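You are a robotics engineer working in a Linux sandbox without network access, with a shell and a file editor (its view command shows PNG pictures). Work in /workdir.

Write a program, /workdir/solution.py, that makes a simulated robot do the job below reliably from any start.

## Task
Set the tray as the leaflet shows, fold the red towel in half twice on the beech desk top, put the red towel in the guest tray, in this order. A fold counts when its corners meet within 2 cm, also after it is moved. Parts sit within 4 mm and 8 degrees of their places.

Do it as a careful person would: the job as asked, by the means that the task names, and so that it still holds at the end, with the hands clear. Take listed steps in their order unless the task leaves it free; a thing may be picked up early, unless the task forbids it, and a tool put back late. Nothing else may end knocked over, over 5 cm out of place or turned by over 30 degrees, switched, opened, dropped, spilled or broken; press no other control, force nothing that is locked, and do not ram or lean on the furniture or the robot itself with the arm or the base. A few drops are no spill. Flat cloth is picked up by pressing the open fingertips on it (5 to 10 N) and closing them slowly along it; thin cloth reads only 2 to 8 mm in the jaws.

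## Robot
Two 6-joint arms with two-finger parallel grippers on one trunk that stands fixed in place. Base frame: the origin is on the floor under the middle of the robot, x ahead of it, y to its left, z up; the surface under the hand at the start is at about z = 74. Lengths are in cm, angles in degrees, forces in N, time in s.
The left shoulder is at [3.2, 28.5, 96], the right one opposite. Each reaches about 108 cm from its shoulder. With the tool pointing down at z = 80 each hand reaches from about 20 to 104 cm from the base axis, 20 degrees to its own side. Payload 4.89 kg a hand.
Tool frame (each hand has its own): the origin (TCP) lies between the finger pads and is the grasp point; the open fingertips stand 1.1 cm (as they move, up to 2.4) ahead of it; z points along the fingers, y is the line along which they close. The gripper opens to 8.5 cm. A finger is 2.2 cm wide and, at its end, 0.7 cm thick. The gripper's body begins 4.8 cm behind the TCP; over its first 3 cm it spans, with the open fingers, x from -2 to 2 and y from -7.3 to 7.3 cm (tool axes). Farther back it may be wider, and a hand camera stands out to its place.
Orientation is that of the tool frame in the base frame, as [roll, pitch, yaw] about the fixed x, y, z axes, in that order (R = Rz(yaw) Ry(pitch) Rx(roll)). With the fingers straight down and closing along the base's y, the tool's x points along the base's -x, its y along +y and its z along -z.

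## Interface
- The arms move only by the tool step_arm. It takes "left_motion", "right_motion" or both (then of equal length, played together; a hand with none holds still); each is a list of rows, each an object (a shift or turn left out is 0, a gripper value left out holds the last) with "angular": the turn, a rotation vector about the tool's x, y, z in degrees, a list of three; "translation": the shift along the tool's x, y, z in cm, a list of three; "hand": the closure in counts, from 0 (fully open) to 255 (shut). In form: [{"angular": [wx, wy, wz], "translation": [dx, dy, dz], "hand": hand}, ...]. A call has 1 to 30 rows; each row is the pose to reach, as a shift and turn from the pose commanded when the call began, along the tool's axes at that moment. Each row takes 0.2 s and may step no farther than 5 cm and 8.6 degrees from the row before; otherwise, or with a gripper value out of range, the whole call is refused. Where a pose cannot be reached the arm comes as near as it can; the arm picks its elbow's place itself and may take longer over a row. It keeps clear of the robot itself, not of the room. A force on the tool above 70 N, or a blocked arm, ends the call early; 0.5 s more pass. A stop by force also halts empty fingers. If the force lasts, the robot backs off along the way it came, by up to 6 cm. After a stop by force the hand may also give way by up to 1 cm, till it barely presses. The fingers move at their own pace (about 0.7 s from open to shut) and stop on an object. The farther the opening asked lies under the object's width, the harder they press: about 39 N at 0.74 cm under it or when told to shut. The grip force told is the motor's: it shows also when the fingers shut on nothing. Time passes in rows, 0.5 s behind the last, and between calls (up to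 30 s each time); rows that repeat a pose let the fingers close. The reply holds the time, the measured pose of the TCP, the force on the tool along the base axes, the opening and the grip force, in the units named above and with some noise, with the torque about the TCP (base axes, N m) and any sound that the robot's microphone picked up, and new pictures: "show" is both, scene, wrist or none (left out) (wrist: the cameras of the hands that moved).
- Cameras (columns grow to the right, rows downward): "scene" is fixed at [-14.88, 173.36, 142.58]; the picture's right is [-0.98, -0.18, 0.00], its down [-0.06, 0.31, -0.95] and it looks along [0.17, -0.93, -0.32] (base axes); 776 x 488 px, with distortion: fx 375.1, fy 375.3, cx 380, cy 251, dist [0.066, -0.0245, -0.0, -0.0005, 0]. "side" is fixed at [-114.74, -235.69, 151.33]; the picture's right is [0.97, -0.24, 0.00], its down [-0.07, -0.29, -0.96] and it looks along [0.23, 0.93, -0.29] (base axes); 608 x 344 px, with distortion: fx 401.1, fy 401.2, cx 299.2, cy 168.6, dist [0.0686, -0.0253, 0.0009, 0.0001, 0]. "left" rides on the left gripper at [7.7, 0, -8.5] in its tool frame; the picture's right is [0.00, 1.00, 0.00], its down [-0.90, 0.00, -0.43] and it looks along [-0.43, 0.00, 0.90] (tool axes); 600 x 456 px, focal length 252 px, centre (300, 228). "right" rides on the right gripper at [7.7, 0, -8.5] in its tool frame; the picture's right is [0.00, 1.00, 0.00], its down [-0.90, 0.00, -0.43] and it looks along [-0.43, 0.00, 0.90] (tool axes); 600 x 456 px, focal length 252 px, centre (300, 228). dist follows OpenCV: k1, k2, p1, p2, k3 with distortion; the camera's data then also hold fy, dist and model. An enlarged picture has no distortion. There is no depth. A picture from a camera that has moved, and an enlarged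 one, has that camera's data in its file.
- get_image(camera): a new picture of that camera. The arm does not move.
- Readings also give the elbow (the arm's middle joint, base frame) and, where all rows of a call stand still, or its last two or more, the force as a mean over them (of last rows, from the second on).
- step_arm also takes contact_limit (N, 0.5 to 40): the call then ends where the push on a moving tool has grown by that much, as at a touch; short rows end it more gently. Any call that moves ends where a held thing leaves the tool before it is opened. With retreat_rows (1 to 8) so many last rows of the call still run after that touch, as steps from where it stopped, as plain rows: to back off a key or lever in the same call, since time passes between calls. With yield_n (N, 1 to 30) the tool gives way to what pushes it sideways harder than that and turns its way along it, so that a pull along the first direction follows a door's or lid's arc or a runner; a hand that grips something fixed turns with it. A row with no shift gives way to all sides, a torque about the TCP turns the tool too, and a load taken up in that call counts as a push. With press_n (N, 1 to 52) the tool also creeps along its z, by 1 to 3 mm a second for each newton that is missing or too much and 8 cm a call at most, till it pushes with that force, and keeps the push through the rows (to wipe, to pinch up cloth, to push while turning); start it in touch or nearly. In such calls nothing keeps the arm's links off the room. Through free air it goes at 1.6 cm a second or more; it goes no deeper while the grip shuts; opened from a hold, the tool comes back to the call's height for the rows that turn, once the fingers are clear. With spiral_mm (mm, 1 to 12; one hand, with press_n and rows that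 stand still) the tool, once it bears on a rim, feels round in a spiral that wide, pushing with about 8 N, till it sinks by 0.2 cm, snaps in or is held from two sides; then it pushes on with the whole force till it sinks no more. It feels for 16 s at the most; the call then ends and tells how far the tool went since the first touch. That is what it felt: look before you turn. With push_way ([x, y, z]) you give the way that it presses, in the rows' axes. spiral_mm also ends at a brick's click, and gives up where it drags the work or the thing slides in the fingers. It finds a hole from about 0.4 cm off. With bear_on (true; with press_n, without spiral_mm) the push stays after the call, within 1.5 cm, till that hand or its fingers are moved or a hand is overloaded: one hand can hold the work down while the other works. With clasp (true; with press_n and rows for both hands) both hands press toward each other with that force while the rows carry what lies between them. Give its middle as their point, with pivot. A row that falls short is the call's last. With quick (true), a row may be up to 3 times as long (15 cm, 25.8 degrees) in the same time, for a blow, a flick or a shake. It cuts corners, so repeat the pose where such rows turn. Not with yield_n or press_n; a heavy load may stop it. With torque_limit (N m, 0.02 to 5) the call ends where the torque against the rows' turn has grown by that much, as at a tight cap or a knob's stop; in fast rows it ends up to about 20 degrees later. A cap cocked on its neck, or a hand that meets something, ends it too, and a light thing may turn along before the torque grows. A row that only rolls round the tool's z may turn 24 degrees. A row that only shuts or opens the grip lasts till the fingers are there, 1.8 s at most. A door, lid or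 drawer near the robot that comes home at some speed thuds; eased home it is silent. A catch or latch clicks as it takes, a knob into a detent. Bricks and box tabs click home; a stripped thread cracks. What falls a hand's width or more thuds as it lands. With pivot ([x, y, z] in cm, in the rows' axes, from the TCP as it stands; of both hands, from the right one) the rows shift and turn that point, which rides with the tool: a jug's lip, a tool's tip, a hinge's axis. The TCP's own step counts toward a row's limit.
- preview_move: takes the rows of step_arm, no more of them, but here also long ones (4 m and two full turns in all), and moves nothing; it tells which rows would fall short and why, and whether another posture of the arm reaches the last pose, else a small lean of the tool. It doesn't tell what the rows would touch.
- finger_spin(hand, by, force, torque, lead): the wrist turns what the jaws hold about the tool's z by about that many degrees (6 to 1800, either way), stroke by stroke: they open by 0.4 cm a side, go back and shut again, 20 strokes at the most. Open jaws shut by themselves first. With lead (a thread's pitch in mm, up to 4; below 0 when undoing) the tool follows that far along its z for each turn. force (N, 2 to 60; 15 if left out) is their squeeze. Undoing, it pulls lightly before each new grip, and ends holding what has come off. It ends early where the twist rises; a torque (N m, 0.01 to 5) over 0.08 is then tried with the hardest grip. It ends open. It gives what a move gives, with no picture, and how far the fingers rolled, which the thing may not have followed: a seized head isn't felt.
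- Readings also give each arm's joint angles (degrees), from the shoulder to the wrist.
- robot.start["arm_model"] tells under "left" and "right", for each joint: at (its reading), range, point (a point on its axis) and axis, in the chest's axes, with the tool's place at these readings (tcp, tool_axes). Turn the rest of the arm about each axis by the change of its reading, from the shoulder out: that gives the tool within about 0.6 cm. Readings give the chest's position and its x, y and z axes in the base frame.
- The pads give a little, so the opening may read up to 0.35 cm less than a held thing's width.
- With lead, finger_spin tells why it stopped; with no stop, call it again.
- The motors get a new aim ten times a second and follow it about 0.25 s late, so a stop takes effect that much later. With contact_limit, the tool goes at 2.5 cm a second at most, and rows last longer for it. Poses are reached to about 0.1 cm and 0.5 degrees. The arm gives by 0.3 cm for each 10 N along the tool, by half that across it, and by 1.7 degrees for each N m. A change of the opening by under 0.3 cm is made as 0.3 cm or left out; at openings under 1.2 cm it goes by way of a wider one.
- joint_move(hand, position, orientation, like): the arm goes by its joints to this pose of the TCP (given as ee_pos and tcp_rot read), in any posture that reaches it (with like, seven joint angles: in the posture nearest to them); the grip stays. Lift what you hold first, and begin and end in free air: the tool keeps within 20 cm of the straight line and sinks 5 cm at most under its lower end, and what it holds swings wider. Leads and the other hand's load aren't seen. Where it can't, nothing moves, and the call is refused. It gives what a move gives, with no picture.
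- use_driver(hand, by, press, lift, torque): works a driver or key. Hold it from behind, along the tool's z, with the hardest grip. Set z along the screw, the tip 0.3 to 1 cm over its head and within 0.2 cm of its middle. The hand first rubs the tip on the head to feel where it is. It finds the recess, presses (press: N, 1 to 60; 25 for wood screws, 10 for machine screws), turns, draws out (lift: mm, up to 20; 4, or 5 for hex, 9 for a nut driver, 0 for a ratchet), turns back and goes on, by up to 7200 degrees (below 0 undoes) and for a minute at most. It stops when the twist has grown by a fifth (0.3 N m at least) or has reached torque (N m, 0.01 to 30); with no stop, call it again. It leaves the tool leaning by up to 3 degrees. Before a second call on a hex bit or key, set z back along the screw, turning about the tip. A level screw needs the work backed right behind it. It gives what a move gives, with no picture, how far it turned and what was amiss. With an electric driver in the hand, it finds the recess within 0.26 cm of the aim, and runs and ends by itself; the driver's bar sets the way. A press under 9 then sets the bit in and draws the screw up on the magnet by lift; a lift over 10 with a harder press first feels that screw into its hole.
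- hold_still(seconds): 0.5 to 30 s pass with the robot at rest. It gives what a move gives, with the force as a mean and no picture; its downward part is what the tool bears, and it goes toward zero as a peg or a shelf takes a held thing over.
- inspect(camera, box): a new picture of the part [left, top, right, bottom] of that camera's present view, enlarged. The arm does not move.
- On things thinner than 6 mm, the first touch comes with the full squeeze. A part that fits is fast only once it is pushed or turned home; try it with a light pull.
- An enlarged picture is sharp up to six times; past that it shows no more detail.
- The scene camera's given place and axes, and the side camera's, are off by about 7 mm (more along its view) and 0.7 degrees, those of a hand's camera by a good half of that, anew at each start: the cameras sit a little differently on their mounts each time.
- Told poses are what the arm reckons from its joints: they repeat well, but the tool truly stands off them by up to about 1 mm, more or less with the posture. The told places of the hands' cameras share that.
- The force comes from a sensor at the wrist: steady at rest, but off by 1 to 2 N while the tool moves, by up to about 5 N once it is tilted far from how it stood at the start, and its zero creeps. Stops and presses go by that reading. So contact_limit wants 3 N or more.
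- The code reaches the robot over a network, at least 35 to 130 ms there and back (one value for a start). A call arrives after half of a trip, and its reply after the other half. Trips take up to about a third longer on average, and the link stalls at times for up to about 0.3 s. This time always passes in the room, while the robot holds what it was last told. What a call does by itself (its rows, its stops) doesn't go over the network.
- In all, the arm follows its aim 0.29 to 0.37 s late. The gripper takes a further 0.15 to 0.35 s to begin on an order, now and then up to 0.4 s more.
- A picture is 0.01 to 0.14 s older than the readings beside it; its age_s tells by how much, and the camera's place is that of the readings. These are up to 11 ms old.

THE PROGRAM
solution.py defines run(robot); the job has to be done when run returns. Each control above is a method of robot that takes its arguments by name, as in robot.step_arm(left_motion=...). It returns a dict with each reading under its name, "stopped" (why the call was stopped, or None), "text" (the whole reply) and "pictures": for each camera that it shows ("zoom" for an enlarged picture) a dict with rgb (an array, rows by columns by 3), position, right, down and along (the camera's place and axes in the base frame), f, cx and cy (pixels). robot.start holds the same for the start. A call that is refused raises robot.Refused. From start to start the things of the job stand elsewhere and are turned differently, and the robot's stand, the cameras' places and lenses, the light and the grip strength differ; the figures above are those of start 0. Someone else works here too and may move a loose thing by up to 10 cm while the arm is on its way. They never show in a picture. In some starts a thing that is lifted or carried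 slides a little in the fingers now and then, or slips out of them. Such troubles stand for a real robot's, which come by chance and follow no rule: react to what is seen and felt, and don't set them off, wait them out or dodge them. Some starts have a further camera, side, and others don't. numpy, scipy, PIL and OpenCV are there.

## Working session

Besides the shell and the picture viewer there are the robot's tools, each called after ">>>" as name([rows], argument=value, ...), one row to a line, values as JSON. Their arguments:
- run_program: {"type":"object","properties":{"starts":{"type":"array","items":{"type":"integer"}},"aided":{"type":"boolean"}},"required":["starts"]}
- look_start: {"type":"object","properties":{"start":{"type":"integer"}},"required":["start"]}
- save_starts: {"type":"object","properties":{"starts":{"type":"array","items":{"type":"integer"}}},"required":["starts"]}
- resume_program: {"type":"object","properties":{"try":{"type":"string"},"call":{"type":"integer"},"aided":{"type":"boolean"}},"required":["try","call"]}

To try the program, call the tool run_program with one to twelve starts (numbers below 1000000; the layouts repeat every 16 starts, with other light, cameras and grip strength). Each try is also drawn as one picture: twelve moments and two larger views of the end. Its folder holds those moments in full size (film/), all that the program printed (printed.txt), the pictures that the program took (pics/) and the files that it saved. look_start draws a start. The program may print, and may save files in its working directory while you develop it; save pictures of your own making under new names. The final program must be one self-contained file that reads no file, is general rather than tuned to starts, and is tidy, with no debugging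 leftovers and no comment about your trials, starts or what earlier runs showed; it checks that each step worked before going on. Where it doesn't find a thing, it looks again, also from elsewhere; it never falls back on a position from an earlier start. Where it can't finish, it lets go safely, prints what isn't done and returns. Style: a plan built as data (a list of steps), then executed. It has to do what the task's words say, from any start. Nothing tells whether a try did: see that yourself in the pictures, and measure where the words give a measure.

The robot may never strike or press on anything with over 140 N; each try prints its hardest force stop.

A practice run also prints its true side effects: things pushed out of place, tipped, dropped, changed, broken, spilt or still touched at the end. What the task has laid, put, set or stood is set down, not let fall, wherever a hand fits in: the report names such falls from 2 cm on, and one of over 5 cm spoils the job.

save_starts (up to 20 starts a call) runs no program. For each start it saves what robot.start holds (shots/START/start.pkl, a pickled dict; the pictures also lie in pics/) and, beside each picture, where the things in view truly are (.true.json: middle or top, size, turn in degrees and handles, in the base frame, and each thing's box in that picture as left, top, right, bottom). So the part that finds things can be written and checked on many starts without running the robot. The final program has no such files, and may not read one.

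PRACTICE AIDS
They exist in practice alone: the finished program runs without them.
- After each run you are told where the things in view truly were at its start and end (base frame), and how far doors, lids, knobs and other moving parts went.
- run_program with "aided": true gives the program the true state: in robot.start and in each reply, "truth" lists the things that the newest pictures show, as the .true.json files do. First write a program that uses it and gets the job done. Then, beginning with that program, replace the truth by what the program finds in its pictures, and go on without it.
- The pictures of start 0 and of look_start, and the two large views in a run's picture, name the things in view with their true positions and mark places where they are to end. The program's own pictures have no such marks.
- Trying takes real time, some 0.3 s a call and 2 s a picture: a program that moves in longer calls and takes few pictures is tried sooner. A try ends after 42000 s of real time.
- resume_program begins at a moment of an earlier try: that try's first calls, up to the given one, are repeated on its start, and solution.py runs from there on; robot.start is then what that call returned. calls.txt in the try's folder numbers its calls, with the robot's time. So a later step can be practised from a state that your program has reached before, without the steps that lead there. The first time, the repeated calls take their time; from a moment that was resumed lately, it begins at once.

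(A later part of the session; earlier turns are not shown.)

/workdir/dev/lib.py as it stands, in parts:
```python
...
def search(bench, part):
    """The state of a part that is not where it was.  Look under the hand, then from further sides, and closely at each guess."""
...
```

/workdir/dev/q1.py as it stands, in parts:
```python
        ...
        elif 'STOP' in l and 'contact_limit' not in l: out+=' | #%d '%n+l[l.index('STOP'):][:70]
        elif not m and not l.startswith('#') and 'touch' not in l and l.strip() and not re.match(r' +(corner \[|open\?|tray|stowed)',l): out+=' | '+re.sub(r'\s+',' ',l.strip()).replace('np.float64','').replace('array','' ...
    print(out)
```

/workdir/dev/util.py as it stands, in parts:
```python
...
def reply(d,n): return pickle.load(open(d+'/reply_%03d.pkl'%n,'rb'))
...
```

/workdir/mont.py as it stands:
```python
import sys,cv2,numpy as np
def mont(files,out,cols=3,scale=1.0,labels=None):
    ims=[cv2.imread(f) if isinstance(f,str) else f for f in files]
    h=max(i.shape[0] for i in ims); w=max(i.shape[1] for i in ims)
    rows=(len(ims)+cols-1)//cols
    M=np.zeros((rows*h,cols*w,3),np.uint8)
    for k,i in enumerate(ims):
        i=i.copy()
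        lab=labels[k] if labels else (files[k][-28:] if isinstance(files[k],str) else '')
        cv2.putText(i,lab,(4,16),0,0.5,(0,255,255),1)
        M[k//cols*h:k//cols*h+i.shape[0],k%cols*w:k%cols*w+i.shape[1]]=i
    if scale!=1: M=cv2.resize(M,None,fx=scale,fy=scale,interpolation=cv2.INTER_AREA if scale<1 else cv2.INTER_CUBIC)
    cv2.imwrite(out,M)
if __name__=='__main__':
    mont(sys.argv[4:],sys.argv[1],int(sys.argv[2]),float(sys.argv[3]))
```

```bash
cd /workdir && for s in 118 119 123 114; do python dev/q1.py 058_start$s v | cut -c1-330; done; cat dev/common.py
```

```text
== 058_start118
  z0 Lt 0.0 Lb 0.3 Rt 0.1 Rb 0.0
  #162 Lb(+25.0,+25.8,+0.4) t-b(-27.1,-0.3,-1.8) Rb(+25.0,-13.7,+0.0) t-b(-26.9,+0.0,-1.4)
  #164 Lb(+25.0,+25.8,+0.4) t-b(-26.9,-0.3,-2.0) Rb(+25.0,-13.7,+0.0) t-b(-26.9,+0.0,-1.5) | corners [([59.66, 25.75]), ([ 59.54, -13.5 ])] stripe 0.60
  #167 Lb(+25.0,+25.8,+0.4) t-b(-26.9,-0.3,-2.0) Rb(+25.0,-13.7,+0.0) t-b(-26.8,+0.0,-1.5)
  #168 Lb(+25.0,+25.8,+0.4) t-b(-27.7,-0.8,-0.1) Rb(+25.0,-13.7,+0.0) t-b(-27.4,+0.2,+0.9)
  #169 Lb(+25.0,+25.8,+0.4) t-b(-27.5,-1.2,+0.2) Rb(+25.0,-13.7,+0.0) t-b(-27.0,+0.2,+1.5)
  #171 Lb(+24.9,+25.9,+0.4) t-b(-27.6,-1.0,+0.5) Rb(+25.0,-13.7,+0.0) t-b(-25.8,+0.1,+0.2) | clamped [0.2, 0.2]
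  #172 Lb(+23.3,+26.0,+0.5) t-b(-19.6,-1.1,+15.9) Rb(+24.0,-13.0,+0.0) t-b(-18.9,-0.5,+14.7)
  #173 Lb(-3.4,+31.3,+2.9) t-b(-2.0,-2.1,+27.6) Rb(-4.6,-8.1,+1.3) t-b(-0.4,-1.0,+27.0)
  #174 Lb(-1.8,+31.6,-0.6) t-b(+24.1,-2.4,+3.9) Rb(-2.1,-8.0,-3.0) t-b(+25.2,-1.0,+4.1)
  #175 Lb(-1.6,+31.4,-1.3) t-b(+12.2,-2.2,+12.3) Rb(-1.2,-8.1,-3.5) t-b(+12.7,-0.9,+12.4) | tails [([60.15, 31.25]), ([58.31, -8. ])] [([0.35, 1.12]), ([-1.49, 1.13])]
  #176 Lb(-2.5,+31.0,+3.2) t-b(-3.0,-1.8,+27.3) Rb(-1.9,-8.0,+1.7) t-b(-2.6,-1.1,+26.7)
  #177 Lb(-1.2,+31.6,+0.0) t-b(+24.2,-2.5,+3.3) Rb(-2.4,-8.2,-1.9) t-b(+26.2,-0.8,+3.0)
  #178 Lb(-1.3,+31.5,+0.0) t-b(+11.9,-2.3,+11.1) Rb(-1.9,-8.0,-2.6) t-b(+13.4,-1.1,+11.6) | tails [([60.92, 31.25]), ([58.89, -8.25])] [([1.12, 1.12]), ([-0.91, 0.88])]
  #179 Lb(-2.0,+31.3,-0.6) t-b(+0.9,-1.1,+3.0) Rb(-1.4,-7.8,-3.4) t-b(+0.2,-0.4,+4.8)
  #180 Lb(-1.8,+31.3,-1.2) t-b(+0.6,-1.4,+3.7) Rb(-1.5,-7.8,-3.4) t-b(+0.2,+0.1,+5.9)
  #181 Lb(-1.6,+31.3,-1.4) t-b(-0.1,-1.0,+0.8) Rb(-1.6,-7.8,-3.4) t-b(-0.1,-0.3,+2.3) | 0.488 [66.8 11.3] [13.5 39.1] -1.0 [13.4 11.5 40. 39. ] even 0.58 | SETBACK the towel does not lie as it should | flat? share 0.48 [13.4 38.8]
  spread the towel out
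== 058_start119
  z0 Lt 0.0 Lb 1.1 Rt 0.2 Rb 0.0
  #121 Lb(+24.7,+25.7,+1.0) t-b(-26.4,-0.4,-2.5) Rb(+24.9,-13.4,+0.0) t-b(-27.3,-0.5,-0.9)
  #123 Lb(+24.6,+25.7,+1.0) t-b(-26.1,-0.5,-2.6) Rb(+24.8,-13.4,+0.0) t-b(-27.3,-0.5,-0.9) | corners [([54.65, 25.75]), ([ 54.55, -13.75])] stripe 0.57
  #127 Lb(+24.6,+25.7,+1.0) t-b(-27.2,-0.4,-0.8) Rb(+24.8,-13.4,+0.0) t-b(-27.6,-0.4,+0.2)
  #128 Lb(+24.6,+25.7,+1.0) t-b(-26.8,-0.2,-0.7) Rb(+24.8,-13.4,+0.0) t-b(-27.4,-0.4,+0.5)
  #130 Lb(+24.6,+25.7,+1.0) t-b(-27.1,-0.2,-0.1) Rb(+24.8,-13.4,+0.0) t-b(-27.3,-0.4,+0.8) | clamped [0.19, 0.19]
  #131 Lb(+22.2,+25.6,+1.0) t-b(-18.3,-0.1,+15.4) Rb(+22.8,-13.1,+0.0) t-b(-19.0,-0.6,+16.3)
  #132 Lb(-4.2,+30.4,+3.1) t-b(-1.1,-0.4,+27.3) Rb(-3.4,-8.8,+2.8) t-b(-2.0,-0.4,+27.6)
  #133 Lb(-1.9,+29.5,-2.2) t-b(+24.4,+0.5,+5.3) Rb(-1.9,-9.9,-0.1) t-b(+24.2,+0.7,+3.4)
  #134 Lb(-1.3,+29.2,-3.1) t-b(+12.0,+0.8,+14.0) Rb(-1.9,-9.9,-0.1) t-b(+12.5,+0.8,+10.9) | tails [([53.4, 29.5]), ([55.27, -9.75])] [([-1.4 , -0.75]), ([ 0.47, -0.5 ])]
  #135 Lb(-1.4,+29.3,-3.2) t-b(-1.9,+0.1,+5.5) Rb(-2.2,-9.8,-0.3) t-b(+0.7,+0.1,+2.5)
  #136 Lb(-1.5,+29.3,-3.1) t-b(-1.7,-0.4,+5.4) Rb(-2.5,-9.8,-0.4) t-b(+0.9,+0.3,+3.1)
  #137 Lb(-1.5,+29.3,-3.1) t-b(-0.4,-0.1,+0.6) Rb(-2.4,-9.8,-0.7) t-b(-0.1,+0.1,+0.4) | 0.483 [61.2 10.1] [13.2 39.5] 1.9 [12.1 13.2 39.9 39.5] even 0.62 | corners [([53.62, 29.75]), ([54.72, -9.75])]
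  #141 Lb(-0.5,+29.3,-3.3) t-b(-0.2,+0.1,+1.1) Rb(-2.4,-9.8,-0.7) t-b(-0.1,+0.1,+0.4)
  #142 Lb(-0.9,+29.3,-1.6) t-b(-0.1,+0.1,+2.1) Rb(-2.4,-9.8,-0.7) t-b(-0.1,+0.1,+0.4)
  #143 Lb(-0.6,+29.4,-1.5) t-b(+0.1,-0.1,+2.2) Rb(-2.4,-9.8,-0.7) t-b(-0.1,+0.1,+0.4)
  #145 Lb(-0.8,+29.5,-1.0) t-b(+0.4,-0.6,+1.4) Rb(-2.4,-9.8,-0.8) t-b(-0.1,+0.1,+0.4) | clamped [0.3]
  #146 Lb(-0.8,+29.4,-1.0) t-b(+0.4,-0.5,+1.4) Rb(-2.4,-9.8,-0.8) t-b(-0.1,+0.1,+0.4) | scooped 0.19
  #150 Lb(-0.2,+11.8,+3.7) t-b(+0.8,-1.8,+10.3) Rb(-2.5,-9.7,-0.8) t-b(-0.1,+0.0,+0.4)
  #151 Lb(-0.2,+11.9,+3.8) t-b(+0.8,-1.9,+10.2) Rb(-2.5,-9.7,-0.8) t-b(-0.1,+0.0,+0.4)
  #152 Lb(-0.3,+0.4,+0.4) t-b(+1.2,-9.5,+1.0) Rb(-2.6,-9.5,-0.5) t-b(+0.0,-0.1,+0.6)
  #153 Lb(-0.3,+0.4,+0.4) t-b(+1.2,-9.5,+1.0) Rb(-2.5,-9.6,-0.5) t-b(-0.1,-0.1,+0.6)
  #155 Lb(+0.3,+0.7,+0.5) t-b(+0.3,-9.9,+0.7) Rb(-2.5,-9.6,-0.6) t-b(-0.1,-0.1,+0.6) | variant 0 1
  #157 Lb(+0.6,+0.4,+0.5) t-b(+0.0,-9.6,+0.7) Rb(-2.5,-9.6,-0.6) t-b(-0.1,-0.1,+0.5)
  #158 Lb(+0.7,+0.4,+0.5) t-b(-0.1,-9.6,+0.7) Rb(-2.5,-9.6,-0.6) t-b(-0.1,-0.1,+0.5)
  #159 Lb(+0.0,-0.1,+0.7) t-b(+2.4,-9.0,+0.7) Rb(-2.5,-9.6,-0.7) t-b(-0.1,-0.2,+0.4)
  #160 Lb(+0.0,-0.2,+0.8) t-b(+2.1,-9.0,+0.6) Rb(-2.5,-9.6,-0.6) t-b(-0.1,-0.2,+0.3)
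  #162 Lb(-0.8,-0.4,+0.8) t-b(+2.3,-9.0,+1.1) Rb(-2.5,-9.6,-0.7) t-b(-0.1,-0.2,+0.3) | 0.245 [61.4 0.3] [13.2 19.5] -0.7 [13.5 13.3 19.5 20. ] even 0.52
  #166 Lb(-0.8,-0.4,+0.8) t-b(+2.5,-8.9,+0.9) Rb(-2.7,-9.6,+0.5) t-b(+0.1,-0.2,+0.1)
  #167 Lb(-0.8,-0.4,+0.8) t-b(+2.5,-8.9,+0.9) Rb(-2.6,-9.6,+0.7) t-b(+0.1,-0.2,+0.1)
  #169 Lb(-1.0,-0.4,+0.9) t-b(+2.1,-9.3,+0.5) Rb(-2.5,-9.6,+1.1) t-b(+0.1,-0.2,+0.1) | clamped [0.27] | SETBACK the jaws did not close on all layers of the towel
  #174 Lb(-1.1,-0.5,+0.7) t-b(+1.8,-9.3,+1.1) Rb(-2.6,-9.7,-0.5) t-b(+0.0,-0.2,+0.3) | 0.249 [61.4 0.3] [13.2 19.5] -0.6 [13.5 13.3 19.5 20.3] even 0.53
  #178 Lb(-1.1,-0.5,+0.7) t-b(+2.0,-9.2,+1.0) Rb(-2.7,-9.6,+0.4) t-b(+0.1,-0.3,+0.2)
  #179 Lb(-1.1,-0.5,+0.7) t-b(+2.2,-9.2,+1.0) Rb(-2.5,-9.6,+0.7) t-b(+0.0,-0.3,+0.1)
  #181 Lb(-1.1,-0.6,+0.8) t-b(+2.2,-9.2,+0.6) Rb(-2.5,-9.6,+1.0) t-b(+0.1,-0.3,+0.1) | clamped [0.27] | SETBACK the jaws did not close on all layers of the towel
  #186 Lb(-1.1,-0.6,+0.6) t-b(+1.8,-9.2,+1.2) Rb(-2.6,-9.7,-0.6) t-b(+0.0,-0.2,+0.3) | 0.249 [61.4 0.3] [13.2 19.6] -0.6 [13.5 13.3 19.5 20.1] even 0.53
  #190 Lb(-1.1,-0.5,+0.7) t-b(+2.0,-9.2,+1.0) Rb(-2.6,-9.6,+0.5) t-b(+0.0,-0.3,+0.1)
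  #191 Lb(-1.1,-0.6,+0.7) t-b(+2.1,-9.1,+1.0) Rb(-2.5,-9.6,+0.6) t-b(+0.0,-0.3,+0.2)
  #193 Lb(-1.2,-0.6,+0.8) t-b(+2.3,-9.2,+0.7) Rb(-2.5,-9.6,+1.0) t-b(+0.1,-0.3,+0.2) | clamped [0.27] | SETBACK the jaws did not close on all layers of the towel
  #198 Lb(-1.2,-0.6,+0.6) t-b(+1.9,-9.2,+1.2) Rb(-2.5,-9.7,-0.6) t-b(-0.1,-0.2,+0.3) | 0.250 [61.4 0.3] [13.3 19.6] -0.8 [13.5 13.3 19.5 20.5] even 0.53
  #202 Lb(-1.2,-0.6,+0.6) t-b(+2.1,-9.2,+1.1) Rb(-2.6,-9.7,+0.5) t-b(+0.0,-0.3,+0.1)
  #203 Lb(-1.2,-0.6,+0.6) t-b(+2.2,-9.1,+1.2) Rb(-2.5,-9.7,+0.6) t-b(+0.0,-0.2,+0.2)
  #205 Lb(-1.2,-0.6,+0.7) t-b(+2.2,-9.2,+0.9) Rb(-2.5,-9.6,+1.0) t-b(+0.0,-0.3,+0.1) | clamped [0.3] | SETBACK the jaws did not close on all layers of the towel
== 058_start123
  z0 Lt 0.6 Lb 0.4 Rt 0.1 Rb 0.2
  #142 Lb(+25.3,+25.4,+0.3) t-b(-27.5,-0.1,-0.3) Rb(+25.2,-13.8,+0.3) t-b(-27.2,-0.1,-1.5)
  #144 Lb(+25.2,+25.4,+0.3) t-b(-27.3,-0.1,-0.4) Rb(+25.1,-13.8,+0.3) t-b(-27.2,-0.1,-1.4) | corners [([54.95, 25.5 ]), ([ 54.85, -13.5 ])] stripe 0.60
  #147 Lb(+25.2,+25.4,+0.3) t-b(-27.3,-0.1,-0.4) Rb(+25.1,-13.8,+0.3) t-b(-27.2,-0.1,-1.5)
  #148 Lb(+25.2,+25.4,+0.3) t-b(-27.1,+0.0,+0.6) Rb(+25.1,-13.8,+0.3) t-b(-27.7,+0.1,+0.0)
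  #149 Lb(+25.2,+25.4,+0.3) t-b(-26.9,+0.0,+0.8) Rb(+25.1,-13.8,+0.3) t-b(-27.5,+0.0,+0.5)
  #151 Lb(+25.2,+25.4,+0.3) t-b(-27.0,+0.2,+0.5) Rb(+25.1,-13.8,+0.3) t-b(-27.4,+0.1,+0.6) | clamped [0.16, 0.19]
  #152 Lb(+23.6,+25.0,+0.3) t-b(-19.2,+0.5,+15.7) Rb(+23.2,-13.7,+0.3) t-b(-19.0,+0.0,+16.0)
  #153 Lb(-3.8,+29.7,+2.5) t-b(-1.2,+0.3,+27.6) Rb(-3.5,-9.3,+2.8) t-b(-1.5,+0.1,+27.5)
  #154 Lb(-2.7,+29.2,-1.5) t-b(+25.4,+0.7,+4.2) Rb(-1.5,-10.4,-0.4) t-b(+24.1,+1.1,+3.6)
  #155 Lb(-2.4,+28.8,-2.7) t-b(+13.4,+1.2,+13.3) Rb(-1.5,-10.4,-0.4) t-b(+12.5,+1.2,+11.3) | tails [([53.68, 29.25]), ([ 55.71, -10. ])] [([-1.37, -0.75]), ([ 0.66, -1. ])]
  #156 Lb(-2.2,+28.8,-2.9) t-b(-0.7,+0.2,+5.0) Rb(-1.8,-10.3,-0.8) t-b(+0.7,+0.2,+3.1)
  #157 Lb(-2.4,+28.8,-2.8) t-b(+0.1,-0.3,+5.5) Rb(-1.9,-10.2,-1.2) t-b(+1.4,+0.5,+4.6)
  #158 Lb(-2.3,+28.9,-2.9) t-b(-0.8,+0.1,+2.0) Rb(-2.0,-10.2,-1.1) t-b(+0.0,+0.1,+1.0) | 0.483 [61.6 9.7] [13.1 39.4] 2.2 [12.8 13.1 39.9 39.1] even 0.64 | corners [([53.96, 29.25]), ([ 55.24, -10. ])]
  #162 Lb(-0.5,+28.8,-3.3) t-b(-2.7,+0.2,+2.2) Rb(-2.0,-10.2,-1.1) t-b(+0.0,+0.1,+1.0)
  #163 Lb(-1.2,+29.2,-1.6) t-b(-2.0,-0.3,+3.2) Rb(-2.0,-10.2,-1.1) t-b(+0.0,+0.1,+1.0)
  #164 Lb(-0.6,+29.2,-1.6) t-b(-2.4,-0.4,+3.3) Rb(-2.0,-10.2,-1.1) t-b(+0.0,+0.1,+1.0)
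  #166 Lb(-0.6,+29.3,-1.4) t-b(-2.6,-0.4,+3.0) Rb(-2.0,-10.2,-1.1) t-b(+0.0,+0.1,+1.0) | clamped [1.32] | scooped 0.59
  #172 Lb(+3.4,+10.5,+13.5) t-b(-4.8,-1.0,+2.1) Rb(-1.9,-9.9,-1.1) t-b(+0.0,+0.0,+0.9)
  #173 Lb(+3.5,+10.5,+13.4) t-b(-4.9,-1.0,+2.2) Rb(-1.9,-9.9,-1.1) t-b(+0.0,+0.0,+0.9)
  #174 Lb(+3.7,-8.5,+3.1) t-b(-4.6,-1.4,-0.2) Rb(-1.9,-10.0,-1.0) t-b(+0.0,+0.0,+0.9)
  #175 Lb(+3.6,-8.5,+3.1) t-b(-4.5,-1.5,-0.2) Rb(-1.9,-10.0,-1.0) t-b(+0.0,+0.0,+0.9)
  #177 ALL 6.4 @(-2.1,-10.0,-1.1) Rt(+0.0,+0.0,+1.0) Lt(+1.0,-0.1,+3.9) Lb(+5.4,+0.7,+3.3) | variant 0 1
  #181 Lb(+3.7,-8.0,+4.9) t-b(-4.7,-2.1,-2.0) Rb(-2.1,-10.0,-1.1) t-b(-0.1,+0.0,+1.0)
  #182 ALL 2.4 @(-2.1,-10.1,-1.1) Rt(-0.1,+0.0,+1.1) Lt(+0.1,-0.5,+1.2) Lb(-0.6,-0.2,+2.3)
  #184 ALL 2.3 @(-2.1,-10.1,-1.1) Rt(-0.1,+0.0,+1.0) Lt(+0.1,-0.5,+1.2) Lb(-0.6,-0.2,+2.2) | 0.248 [61.1 -0.4] [13.6 19.2] 1.6 [13.8 13.5 19. 19.3] even 0.65
  #188 ALL 0.9 @(-2.4,-10.1,+0.5) Rt(+0.3,+0.0,+0.1) Lt(+0.4,-0.5,+0.2) Lb(-0.3,-0.2,+0.6)
  #189 ALL 0.9 @(-2.4,-10.0,+0.7) Rt(+0.3,-0.1,+0.1) Lt(+0.5,-0.6,+0.2) Lb(-0.2,-0.3,+0.7)
  #191 ALL 1.0 @(-2.4,-10.0,+0.7) Rt(+0.3,-0.1,+0.0) Lt(+0.4,-0.6,+0.1) Lb(-0.5,-0.4,+0.6) | clamped [0.59]
  #192 ALL 0.9 @(+8.1,-10.6,+26.7) Rt(+0.2,-0.1,+0.0) Lt(+0.5,-0.4,+0.2) Lb(+0.0,+0.2,+0.7)
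  #193 ALL 1.1 @(+26.8,-41.3,+27.2) Rt(-0.1,-0.5,+0.0) Lt(-0.5,-0.9,+0.3) Lb(+0.0,-0.1,+0.7)
  #194 ALL 1.1 @(+26.8,-41.3,+27.2) Rt(-0.2,-0.5,+0.0) Lt(-0.5,-0.9,+0.3) Lb(+0.0,-0.1,+0.7)
  #195 ALL 1.0 @(+8.1,-30.6,+3.1) Rt(-0.1,-0.4,+0.0) Lt(-0.5,-0.8,+0.3) Lb(-0.2,+0.1,+0.7)
  #197 ALL 1.1 @(+8.1,-31.0,+3.3) Rt(+0.1,-0.3,+0.2) Lt(-0.3,-0.6,+0.6) Lb(-0.1,+0.1,+1.1)
  #198 ALL 0.8 @(+7.0,-30.0,+0.5) Rt(+0.0,-0.5,+0.2) Lt(-0.3,-0.7,+0.3) Lb(+0.0,+0.0,+0.3) | 0.264 [ 73.9 -37.1] [19.9 14. ] -1.4 [20. 19.7 14. 14.6] even 0.63
== 058_start114
  z0 Lt 0.0 Lb 0.8 Rt 0.1 Rb 0.1
  #125 Lb(+24.7,+26.0,+0.8) t-b(-26.9,-0.3,-1.8) Rb(+25.0,-13.2,+0.1) t-b(-27.0,-0.5,-1.3)
  #127 Lb(+24.7,+26.0,+0.8) t-b(-26.8,-0.4,-2.0) Rb(+25.0,-13.2,+0.1) t-b(-27.0,-0.5,-1.4) | corners [([54.73, 25.38]), ([ 54.65, -13.5 ])] stripe 0.58
  #131 Lb(+24.7,+26.0,+0.8) t-b(-27.3,-0.5,-0.6) Rb(+25.0,-13.2,+0.1) t-b(-27.5,-0.4,+0.1)
  #132 Lb(+24.7,+26.0,+0.8) t-b(-27.2,-0.4,-0.4) Rb(+25.0,-13.2,+0.1) t-b(-27.4,-0.4,+0.6)
  #134 Lb(+24.7,+26.0,+0.8) t-b(-27.2,-0.5,+0.0) Rb(+25.0,-13.2,+0.1) t-b(-27.5,-0.3,+0.7) | clamped [0.2, 0.16]
  #135 Lb(+23.0,+25.6,+0.8) t-b(-19.1,+0.0,+15.4) Rb(+22.9,-13.1,+0.1) t-b(-19.1,-0.4,+16.2)
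  #136 Lb(-3.6,+30.5,+3.2) t-b(-1.8,-0.5,+27.2) Rb(-3.8,-8.6,+2.9) t-b(-1.6,-0.3,+27.5)
  #137 Lb(-1.7,+30.7,-0.7) t-b(+24.2,-0.6,+3.8) Rb(-1.7,-8.8,-0.4) t-b(+24.2,-0.1,+3.6)
  #138 Lb(-1.6,+30.6,-1.0) t-b(+12.3,-0.5,+11.9) Rb(-1.7,-8.7,-0.5) t-b(+12.4,-0.2,+11.5) | tails [([55.19, 30.5 ]), ([55.38, -8.75])] [([0.39, 0.56]), ([0.58, 0.19])]
  #139 Lb(-2.0,+30.5,-1.4) t-b(+0.4,-0.1,+3.6) Rb(-2.0,-8.6,-0.8) t-b(+0.4,+0.1,+3.1)
  #140 Lb(-2.2,+30.5,-1.5) t-b(+0.4,-0.5,+4.2) Rb(-1.9,-8.6,-0.8) t-b(+0.7,+0.2,+3.6)
  #141 Lb(-2.0,+30.5,-1.7) t-b(-0.6,-0.3,+1.2) Rb(-1.8,-8.6,-1.0) t-b(-0.5,+0.1,+0.6) | 0.489 [61.7 10.9] [13.3 39.2] 0.5 [13.3 13. 40. 38.9] even 0.60 | corners [([54.7 , 30.38]), ([54.82, -8.75])]
  #145 Lb(-1.8,+30.5,-1.7) t-b(-0.8,-0.3,+1.3) Rb(-1.8,-8.6,-1.0) t-b(-0.5,+0.1,+0.6)
  #146 Lb(-2.8,+30.5,+0.5) t-b(+0.2,-0.2,+0.2) Rb(-1.8,-8.6,-1.0) t-b(-0.5,+0.1,+0.6)
  #147 Lb(-2.8,+30.4,+0.8) t-b(+0.2,-0.2,+0.1) Rb(-1.8,-8.6,-1.0) t-b(-0.5,+0.1,+0.6)
  #149 Lb(-2.8,+30.4,+1.1) t-b(+0.2,-0.2,+0.0) Rb(-1.8,-8.6,-1.0) t-b(-0.5,+0.1,+0.6) | clamped [0.24] | scooped 0.32
  #154 Lb(-2.1,+10.8,+15.8) t-b(+0.0,-0.1,-0.6) Rb(-1.5,-8.7,-0.5) t-b(-0.4,-0.1,+0.6)
  #155 Lb(-2.1,+10.9,+15.8) t-b(+0.0,-0.1,-0.6) Rb(-1.5,-8.7,-0.5) t-b(-0.4,-0.1,+0.6) | #156 STOP stopped in row 10 (left hand): the held thing left the tool; the 
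  #156 Lb(-2.2,-7.4,+7.8) t-b(-0.1,+0.6,-0.4) Rb(-1.5,-8.9,-0.4) t-b(-0.3,-0.1,+0.5) | SETBACK the hands were stopped: stopped in row 10 (left hand): the held thing left the tool; the commanded pose is now the measured one
  #162 Lb(+14.9,-6.7,+0.2) t-b(-1.7,+1.0,-0.2) Rb(+17.8,+1.1,+0.0) t-b(+2.5,-0.9,+0.0) | 0.210 [71.5 3.2] [16.3 16.2] -6.9 [13.6 8.9 13.6 13.4] even 0.33 | flat? share 0.21 [16.3 16.2]
  spread the towel out
def dump(bench):
    pickle.dump(dict(desk=bench.desk,places={s.name:p for s,p in bench.places.items()},cams={h:(c.mount,c.tint) for h,c in bench.cameras.items()},wood=bench.wood,front=bench.front),open('state.pkl','wb'))
def resume(robot,d):
    bench=Bench.__new__(Bench); st=pickle.load(open(d+'/state.pkl','rb'))
    if 'arm_model' not in robot.start:
        s0=pickle.load(open('/workdir/shots/0/start.pkl','rb')); robot.start=dict(s0,**robot.start)
    bench.__init__(robot); bench.desk=st['desk']; bench.wood=st['wood']
    bench.front=st.get('front',57.3)
    for h,(m,t) in st['cams'].items(): bench.cameras[h].mount=m; bench.cameras[h].tint=t
    bench.places={s:st['places'][s.name] for s in PARTS+RINGS}; bench.seated=list(PARTS); dump(bench)
    return bench
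def corners(): return np.array(Spy.me.truth['red towel']['own_corners'])
def snapshot(bench,hand,cloth):
    if cloth.share<0.02: return
    v=cloth.view; px=v.project(np.column_stack([cloth.points,np.full(len(cloth.points),bench.desk)])); lo,hi=px.min(0)-20,px.max(0)+20
    c=(lo+hi)/2; h=max((hi-lo)[0]/2,(hi-lo)[1]/2*600/456); h=np.array([h,h*456/600]); c=np.clip(c,h,v.size-h)
    try: bench.robot.inspect(camera=hand,box=[int(x) for x in (*(c-h),*(c+h))])
    except Exception as e: note('zoom',e)
    if 'red towel' in Spy.me.truth:
        C=corners(); d=np.linalg.norm(C[:,None]-C[None],axis=-1); note('   TRUTH',str(C.tolist()).replace(' ',''),'sides %.1f %.1f / %.1f %.1f diag %.1f %.1f all %.2f'%(d[0,1],d[2,3],d[0,3],d[1,2],d[0,2],d[1,3],d.max()))
```

```bash
cd /workdir/dev && cat p.py && python p.py 058_start118 4 0.8 167:r 168:r 169:r 171:r 167:l 168:l 169:l 171:l && grep -n "^#16[4-9]\|^#17[01]" ../runs/058_start118/log.txt | cut -c1-330
```

```text
"""p.py RUN cols scale n:key ...: raw pictures of replies"""
from util import *
d='/workdir/runs/'+sys.argv[1]; ims=[]; names=[]
for a in sys.argv[4:]:
    n,k=a.split(':'); k={'l':'left','r':'right','z':'zoom','s':'scene','d':'side'}[k]
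    ims.append(reply(d,int(n))['pictures'][k]['rgb'][:,:,::-1].copy()); names.append(a)
mont(ims,'/workdir/view/a.png',int(sys.argv[2]),float(sys.argv[3]),names)
312:#164 1026s step_arm t=437.5 | l10 [73.31, 6.14, 111.98] [-179.8, 0.0, -179.9] F[0.1, 1.2, -0.2] o8.51 g0 | r10 [62.05, -42.17, 101.83] [179.5, -0.2, 180.0] F[0.3, 0.5, -0.1] o8.51 g0 show=wrist
314:#165 1026s inspect camera=left box=[153, 33, 442, 252]
317:#166 1029s step_arm t=441.7 | l17 [55.69, 22.56, 75.22] [107.1, -0.1, 108.2] F[2.6, 2.9, 3.1] o5.53 g0 | r17 [55.71, -10.4, 75.09] [-107.4, 0.1, -107.6] F[0.9, 0.3, 1.1] o5.53 g0 
318:#167 1031s step_arm t=443.2 | l4 [60.3, 24.05, 75.1] [107.2, -0.1, 108.3] F[2.1, 3.1, 3.0] o5.53 g0 | r4 [60.33, -11.91, 75.08] [-107.0, 0.0, -107.8] F[0.7, 0.7, 1.4] o5.53 g0 show=wrist
320:#168 1036s step_arm t=445.3 | l7 [59.56, 23.85, 77.31] [107.2, -0.1, 108.3] F[2.7, 3.3, 2.6] o5.53 g0 | r7 [59.53, -11.62, 77.31] [-107.0, 0.0, -107.8] F[0.8, 0.4, 0.9] o5.53 g0 show=wrist
322:#169 1039s step_arm t=446.7 | l3 [60.28, 24.07, 77.39] [107.1, -0.1, 108.3] F[2.1, 3.0, 3.0] o5.53 g0 | r3 [60.26, -11.92, 77.28] [-107.0, 0.0, -107.8] F[1.0, 0.5, 1.2] o5.53 g0 show=wrist
324:#170 1044s step_arm t=449.4 | l10 [59.36, 23.8, 75.28] [107.2, 0.0, 108.3] F[2.8, 2.8, 3.6] o1.28 g0 | r10 [59.38, -11.49, 75.26] [-106.9, 0.1, -108.0] F[0.8, 0.4, 1.1] o1.08 g0 
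325:#171 1060s step_arm t=455.3 | l2 [59.36, 23.77, 75.28] [107.1, 0.0, 108.0] F[2.3, 2.9, 3.2] o0.20 g26 | r2 [59.36, -11.51, 75.26] [-106.9, 0.1, -108.0] F[0.4, 0.5, 1.2] o0.20 g4 show=wrist
```

View /workdir/view/a.png

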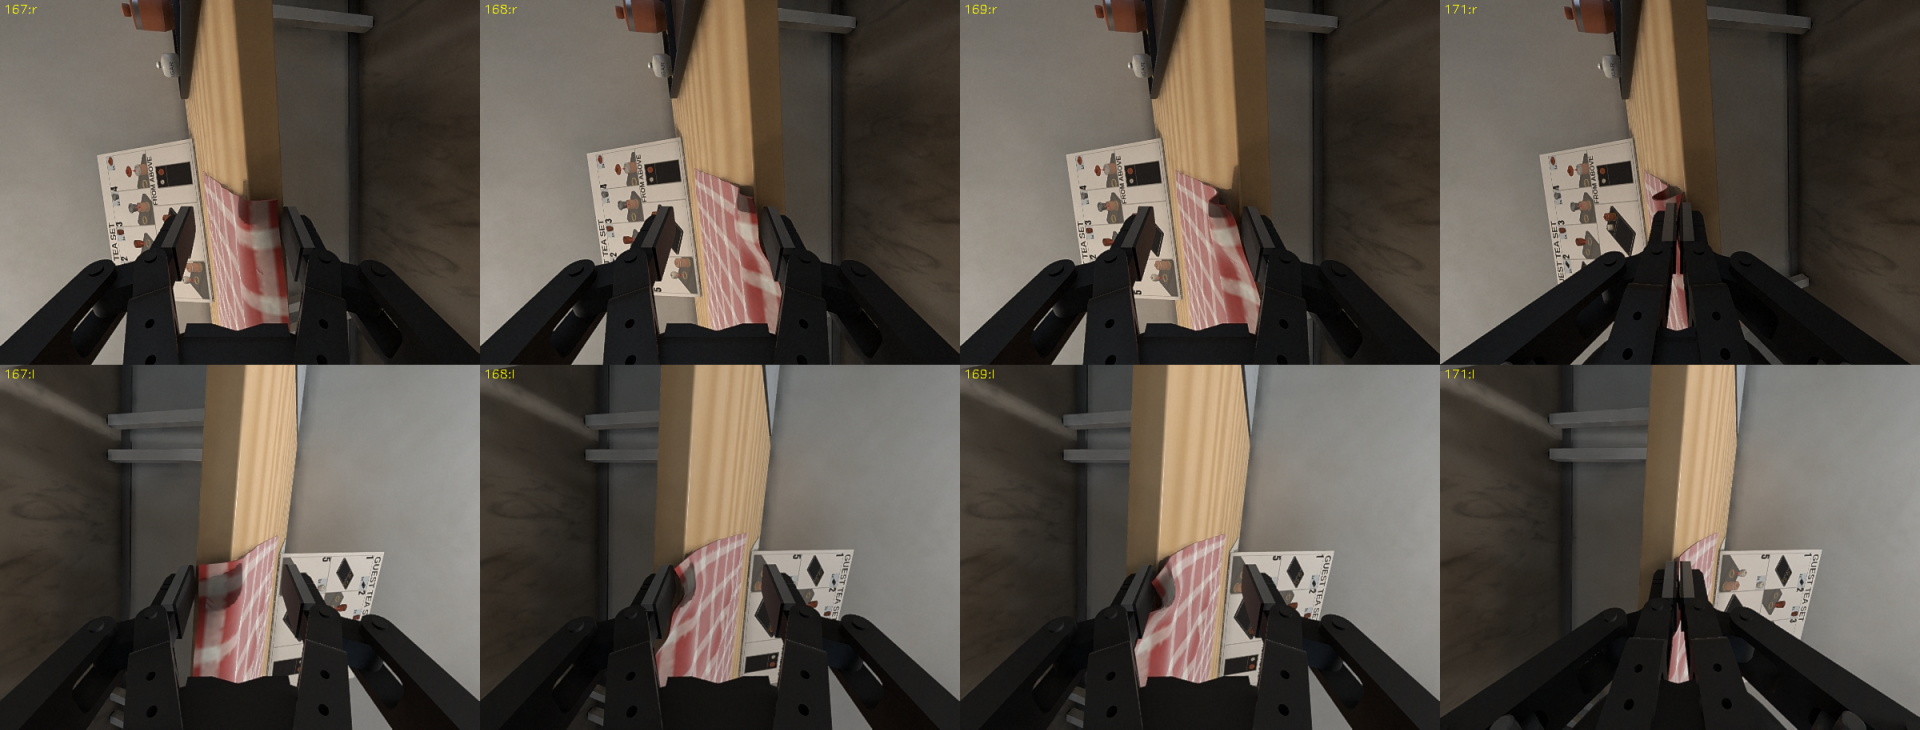

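```bash
cd /workdir && for s in 112 113 114 115 116 117 119 120 121 122 123; do echo -n "$s "; grep -h "scooped\|folded? " runs/058_start$s/log.txt | head -4 | cut -c1-120 | sed 's/  */ /g; s/folded? share//' | tr '\n' '|'; echo; done; grep -n "scooped" -B6 -A14 runs/058_start120/log.txt | grep "^[0-9]*.#" | cut -c1-60; grep -n "scooped" -B6 -A8 runs/058_start114/log.txt | grep "^[0-9]*.#" | cut -c1-200
```

```text
112   0.490 [61.5 10.6] [13.5 39.2] 0.0 [13. 13. 39.5 39. ] even 0.61| scooped 0.37|  0.241 [60.9 0.5] [13.4 19.1] 2.3 [13.5 13.5 18.8 19.2] even 0.66|  0.268 [ 73.3 -41.1] [19.9 14. ] -1.2 [19.8 19.5 14. 14.8] even 0.64|
113   0.491 [61.7 10.9] [13.3 39.3] 0.2 [13.3 13. 39.5 39.1] even 0.64| scooped 1.04|  0.250 [60.4 0.8] [13.9 19.2] 4.1 [13.5 14.1 19.2 19.3] even 0.65|  0.280 [ 73.4 -47. ] [19.9 14.6] -2.2 [20.3 20. 14.5 15.3] even 0.63|
114   0.489 [61.7 10.9] [13.3 39.2] 0.5 [13.3 13. 40. 38.9] even 0.60| scooped 0.32|  0.210 [71.5 3.2] [16.3 16.2] -6.9 [13.6 8.9 13.6 13.4] even 0.33|
115   0.496 [61.5 10.4] [13.3 39.4] 0.9 [13.3 13.5 39.8 39.3] even 0.63| scooped 0.4|  0.243 [60.7 0.3] [13.7 19.1] 3.0 [13.7 14.1 18.1 19.3] even 0.62|  0.261 [ 72.8 -42.6] [19.3 14.7] -5.2 [20. 17.9 14.6 14.3] even 0.53|
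116   0.493 [61.8 11. ] [13.3 39. ] 0.3 [13.5 13.2 39.5 39. ] even 0.58| scooped 0.4|  0.242 [60.9 1.2] [13.6 19. ] 3.4 [13.4 14. 19. 18.9] even 0.65|  0.274 [ 73.1 -42.1] [19.9 14.5] -5.4 [19.9 19.7 14.3 15.1] even 0.63|
117   0.498 [61.7 11. ] [13.5 39. ] 0.2 [13.5 13.4 39.5 38.8] even 0.63| scooped 0.53|  0.253 [60.8 1.1] [14.1 19.1] 1.4 [13.8 14.3 19. 19.3] even 0.58|  0.283 [ 73.1 -42.1] [19.8 15.2] -2.3 [20.3 20. 15. 15.5] even 0.58|
119   0.483 [61.2 10.1] [13.2 39.5] 1.9 [12.1 13.2 39.9 39.5] even 0.62| scooped 0.19|  0.245 [61.4 0.3] [13.2 19.5] -0.7 [13.5 13.3 19.5 20. ] even 0.52|  0.249 [61.4 0.3] [13.2 19.5] -0.6 [13.5 13.3 19.5 20.3] even 0.53|
120   0.485 [61.6 10.6] [13.2 39.2] 0.4 [13. 13.2 39.8 39. ] even 0.61| scooped 0.25|  0.245 [61.4 -0.2] [13.7 19.5] 0.1 [13.8 13.8 18.4 19.6] even 0.53|  0.272 [ 73.3 -38. ] [19.8 14.6] -5.7 [20.6 18.5 14.3 15.1] even 0.52|
121   0.491 [61.7 10.7] [13.3 39. ] 0.4 [13. 13. 39.5 39. ] even 0.59| scooped 0.59|  0.243 [60.7 0.8] [13.6 19. ] 2.6 [13.7 13.8 19. 19. ] even 0.64|  0.274 [ 73.1 -41.9] [19.9 14.4] -3.1 [20. 19.8 14.2 15. ] even 0.61|
122   0.492 [61.6 10.4] [13.3 39.3] 0.5 [13.5 13.2 39.3 39. ] even 0.61| scooped 0.25|  0.253 [61.3 -0.2] [13.9 19.5] -3.3 [13.9 14.3 19.8 19.6] even 0.65|  0.276 [ 74. -42.] [20. 14.5] -2.0 [20.3 19.8 14.3 15.3] even 0.64|
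123   0.483 [61.6 9.7] [13.1 39.4] 2.2 [12.8 13.1 39.9 39.1] even 0.64| scooped 0.59|  0.248 [61.1 -0.4] [13.6 19.2] 1.6 [13.8 13.5 19. 19.3] even 0.65|  0.264 [ 73.9 -37.1] [19.9 14. ] -1.4 [20. 19.7 14. 14.6] even 0.63|
351-#181 1156s step_arm t=493.5 | l11 [66.39, 28.91, 77.23] 
353-#182 1161s step_arm t=495.1 | l4 [66.37, 28.88, 76.47] [
354-#183 1170s step_arm t=497.2 | l7 [66.45, 27.7, 76.63] [1
355-#184 1197s step_arm t=503.2 | l2 [66.41, 27.55, 76.62] [
357-#185 1211s step_arm t=506.7 | l14 [66.55, 11.42, 88.13] 
359-#186 1212s inspect camera=scene box=[299, 206, 402, 279]
360-#187 1231s step_arm t=510.4 | l14 [66.73, -5.01, 78.12] 
362-#188 1231s inspect camera=scene box=[289, 195, 382, 262]
363-#189 1238s step_arm t=512.2 | l5 [66.99, -6.38, 78.38] [
364-#190 1246s step_arm t=514.1 | l6 [67.01, -7.83, 84.4] [-
367-#191 1252s step_arm t=516.1 | l6 [64.8, -2.31, 77.92] [1
368-#192 1258s step_arm t=517.8 | l4 [64.68, -2.31, 77.21] [
369-#193 1264s step_arm t=519.4 | l4 [64.66, -2.32, 76.83] [
284-#150 790s step_arm t=384.7 | l11 [66.41, 29.2, 77.15] [178.0, -0.1, -179.8] F[-0.3, 0.6, -0.1] o4.08 g0 show=wrist
286-#151 795s step_arm t=386.3 | l4 [66.41, 29.14, 76.46] [178.4, 0.0, -179.9] F[-2.9, 0.0, 9.4] o4.12 g1 press_n=7.0
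287-#152 805s step_arm t=388.6 | l7 [66.43, 27.93, 76.66] [177.9, 0.0, 179.8] F[-2.6, 1.8, 8.6] o1.16 g0 press_n=7.0
288-#153 832s step_arm t=394.6 | l2 [66.38, 27.84, 76.65] [177.9, 0.0, 179.8] F[-1.8, -0.7, 6.4] o0.32 g6 press_n=7.0
290-#154 848s step_arm t=398.2 | l14 [66.75, 11.66, 88.11] [-179.6, -3.9, -179.8] F[-0.8, 0.4, -0.2] o0.28 g5 | r14 [54.56, 10.81, 88.28] [179.8, 64.9, 179.6] F[0.4, -1.2, -0.4] o0.24 g43 show=wrist
292-#155 849s inspect camera=scene box=[246, 234, 352, 310]
294-#156 859s step_arm t=400.9 | l14 [67.09, -3.37, 81.85] [179.9, -6.8, 179.9] F[-0.1, 0.2, -0.8] o0.00 g20 | r14 [54.77, -5.71, 81.2] [124.4, 18.8, 102.3] F[-0.4, -1.2, 0.0] o0.24 g43 show=wrist STO
297-#157 865s step_arm t=402.5 | l1 [67.09, -3.38, 81.85] [180.0, -6.8, 179.9] F[-0.2, 0.7, -0.7] o5.00 g0 
```

```bash
cd /workdir/dev && cat > z.py <<'E'
"""z.py RUN STEPREGEX cols scale [starts]: the last hand zoom of a step in each start"""
from util import *
import re,glob
ims=[];names=[]
for d in sorted(glob.glob('/workdir/runs/%s_start*'%sys.argv[1])):
    s=d.split('start')[1]
    if len(sys.argv)>5 and s not in sys.argv[5:]: continue
    on=False;n=None;found=[]
    for l in open(d+'/log.txt'):
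        if l.startswith('STEP'):
            if on and n: found.append(n)
            on=bool(re.search(sys.argv[2],l.strip())); n=None
        m=re.match(r'#(\d+) \S+ inspect camera=(left|right)',l)
        if m and on: n=int(m[1])
    if on and n: found.append(n)
    for n in found:
        ims.append(cv2.resize(reply(d,n)['pictures']['zoom']['rgb'][:,:,::-1],(600,456))); names.append('%s #%d'%(s,n))
mont(ims,'/workdir/view/a.png',int(sys.argv[3]),float(sys.argv[4]),names)
E
python z.py 058 "half again" 4 0.7
```

```text
(no output)
```

View /workdir/view/a.png

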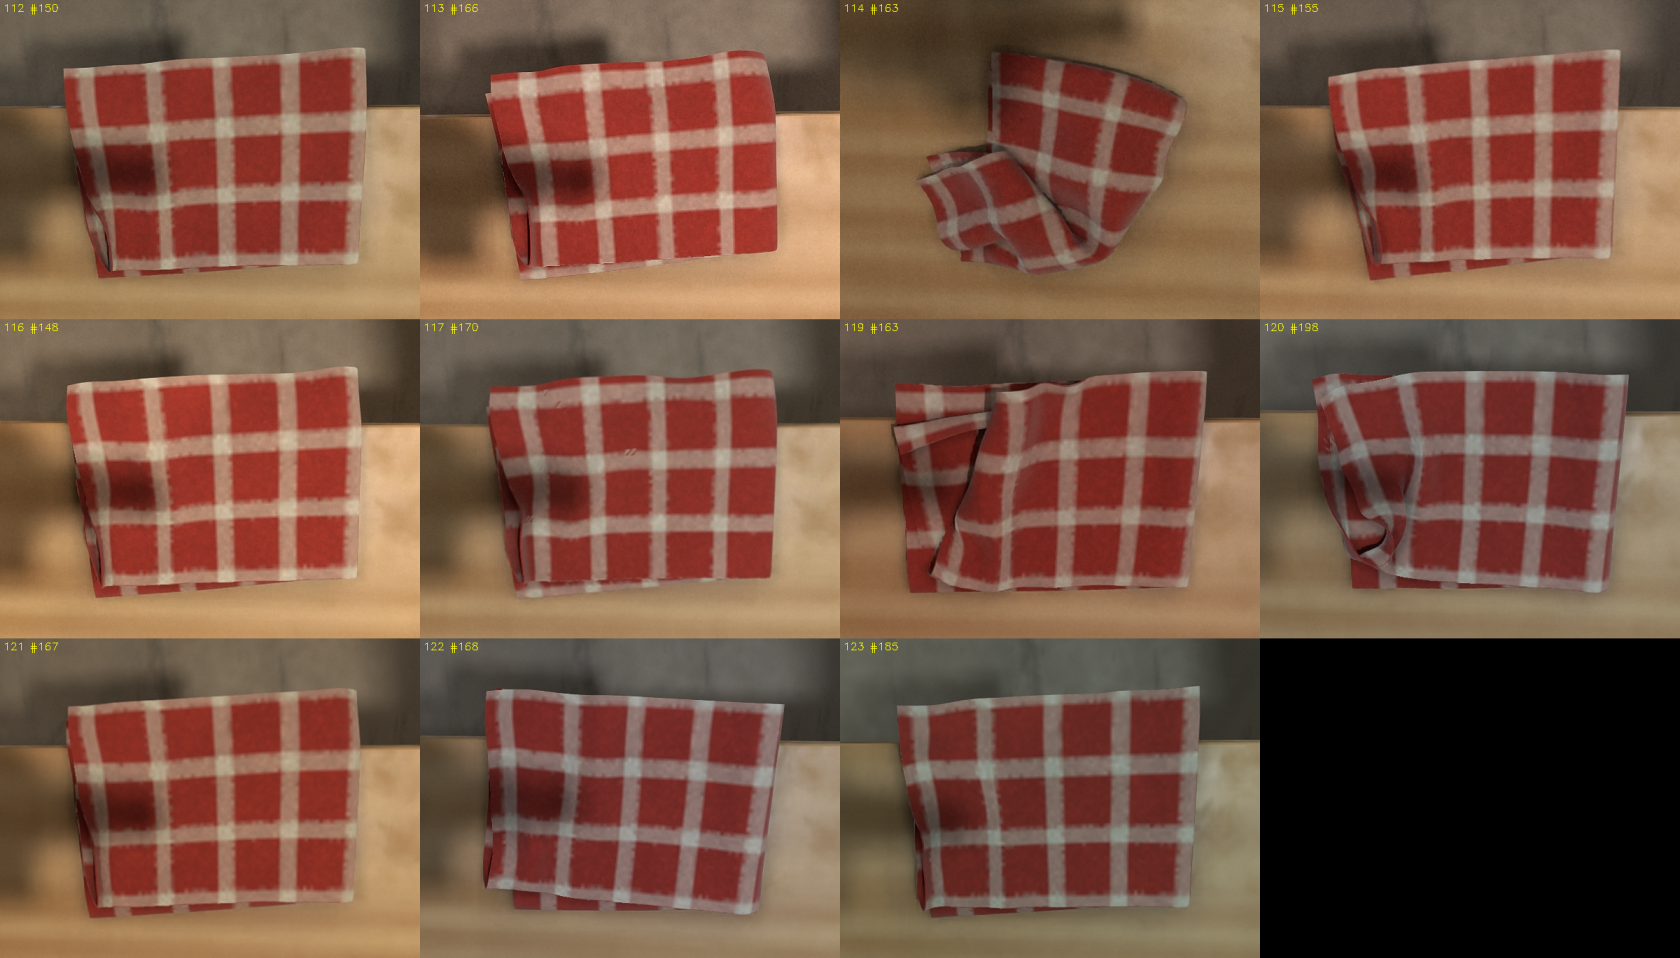

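```bash
cd /workdir/dev && python - <<'E'
from util import *
import glob,re
for d in sorted(glob.glob('/workdir/runs/058_start*')):
    L=open(d+'/log.txt').read().split('\n'); out=[]; last=None
    for l in L:
        m=re.search(r'towel \[\[.*\]\] (\w+) ([\d.]+)',l)
        if m: last=m[2]
        if 'folded?' in l: out.append(last)
    print(d[-3:],out)
d='/workdir/runs/058_start121'
r=reply(d,167); t=r['truth']; t=t.get('things',t) if isinstance(t,dict) else t
print([x for x in t if 'towel' in x['name']])
E
tail -30 /workdir/runs/058_start121/printed.txt; ls /workdir/runs/058_start121 | grep -v reply_
```

```text
112 [None, None, None]
113 [None, None, None]
114 [None, None]
115 [None, None, None]
116 [None, None, None]
117 [None, None, None]
118 [None]
119 [None, None, None, None, None]
120 [None, None, None]
121 [None, None, None]
122 [None, None, None]
123 [None, None, None]
[{'name': 'red towel', 'centre': [60.7, 0.3, 74.4], 'corners': [[54.3, -9.0, 74.8], [68.7, -8.7, 74.1], [67.1, 10.6, 75.2], [53.5, 9.9, 72.9]], 'top_z': 76.5, 'own_corners': [[55.2, -9.4, 74.0], [55.0, -9.3, 73.4], [54.3, -9.0, 74.8], [54.3, -8.7, 73.9]], 'lies_open': 0.27}]
once more: the tea strainer is not between the fingers
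calls.txt
film
film.png
log.txt
pics
printed.txt
solution.py
state.pkl
```

```bash
cd /workdir/dev && python - <<'E'
from util import *
import glob,re
for d in sorted(glob.glob('/workdir/runs/058_start*')):
    L=open(d+'/log.txt').read().split('\n'); out=[]; last=None; co=None
    for l in L:
        m=re.search(r'towel \[\[.*\]\] ([\d.]+) ([\d.]+)',l)
        if m: last=(m[1],m[2])
        if 'folded?' in l: out.append(last)
    print(d[-3:],out)
E
python z.py 058 "lay it in" 5 0.6
```

```text
112 [('0.5', '75.5'), ('0.26', '76.8'), ('0.27', '76.9')]
113 [('0.51', '75.4'), ('0.27', '76.6'), ('0.27', '76.5')]
114 [('0.5', '75.4'), ('0.22', '78.2')]
115 [('0.51', '76.0'), ('0.26', '76.5'), ('0.25', '78.6')]
116 [('0.5', '75.5'), ('0.26', '76.8'), ('0.27', '76.4')]
117 [('0.5', '75.5'), ('0.26', '76.7'), ('0.27', '76.9')]
118 [('0.5', '75.8')]
119 [('0.5', '75.2'), ('0.25', '77.4'), ('0.26', '77.5'), ('0.26', '77.5'), ('0.26', '77.5')]
120 [('0.49', '76.0'), ('0.25', '76.7'), ('0.26', '77.5')]
121 [('0.51', '75.6'), ('0.27', '76.5'), ('0.27', '76.6')]
122 [('0.51', '75.3'), ('0.27', '76.2'), ('0.27', '76.4')]
123 [('0.5', '75.2'), ('0.26', '76.6'), ('0.26', '77.0')]
```

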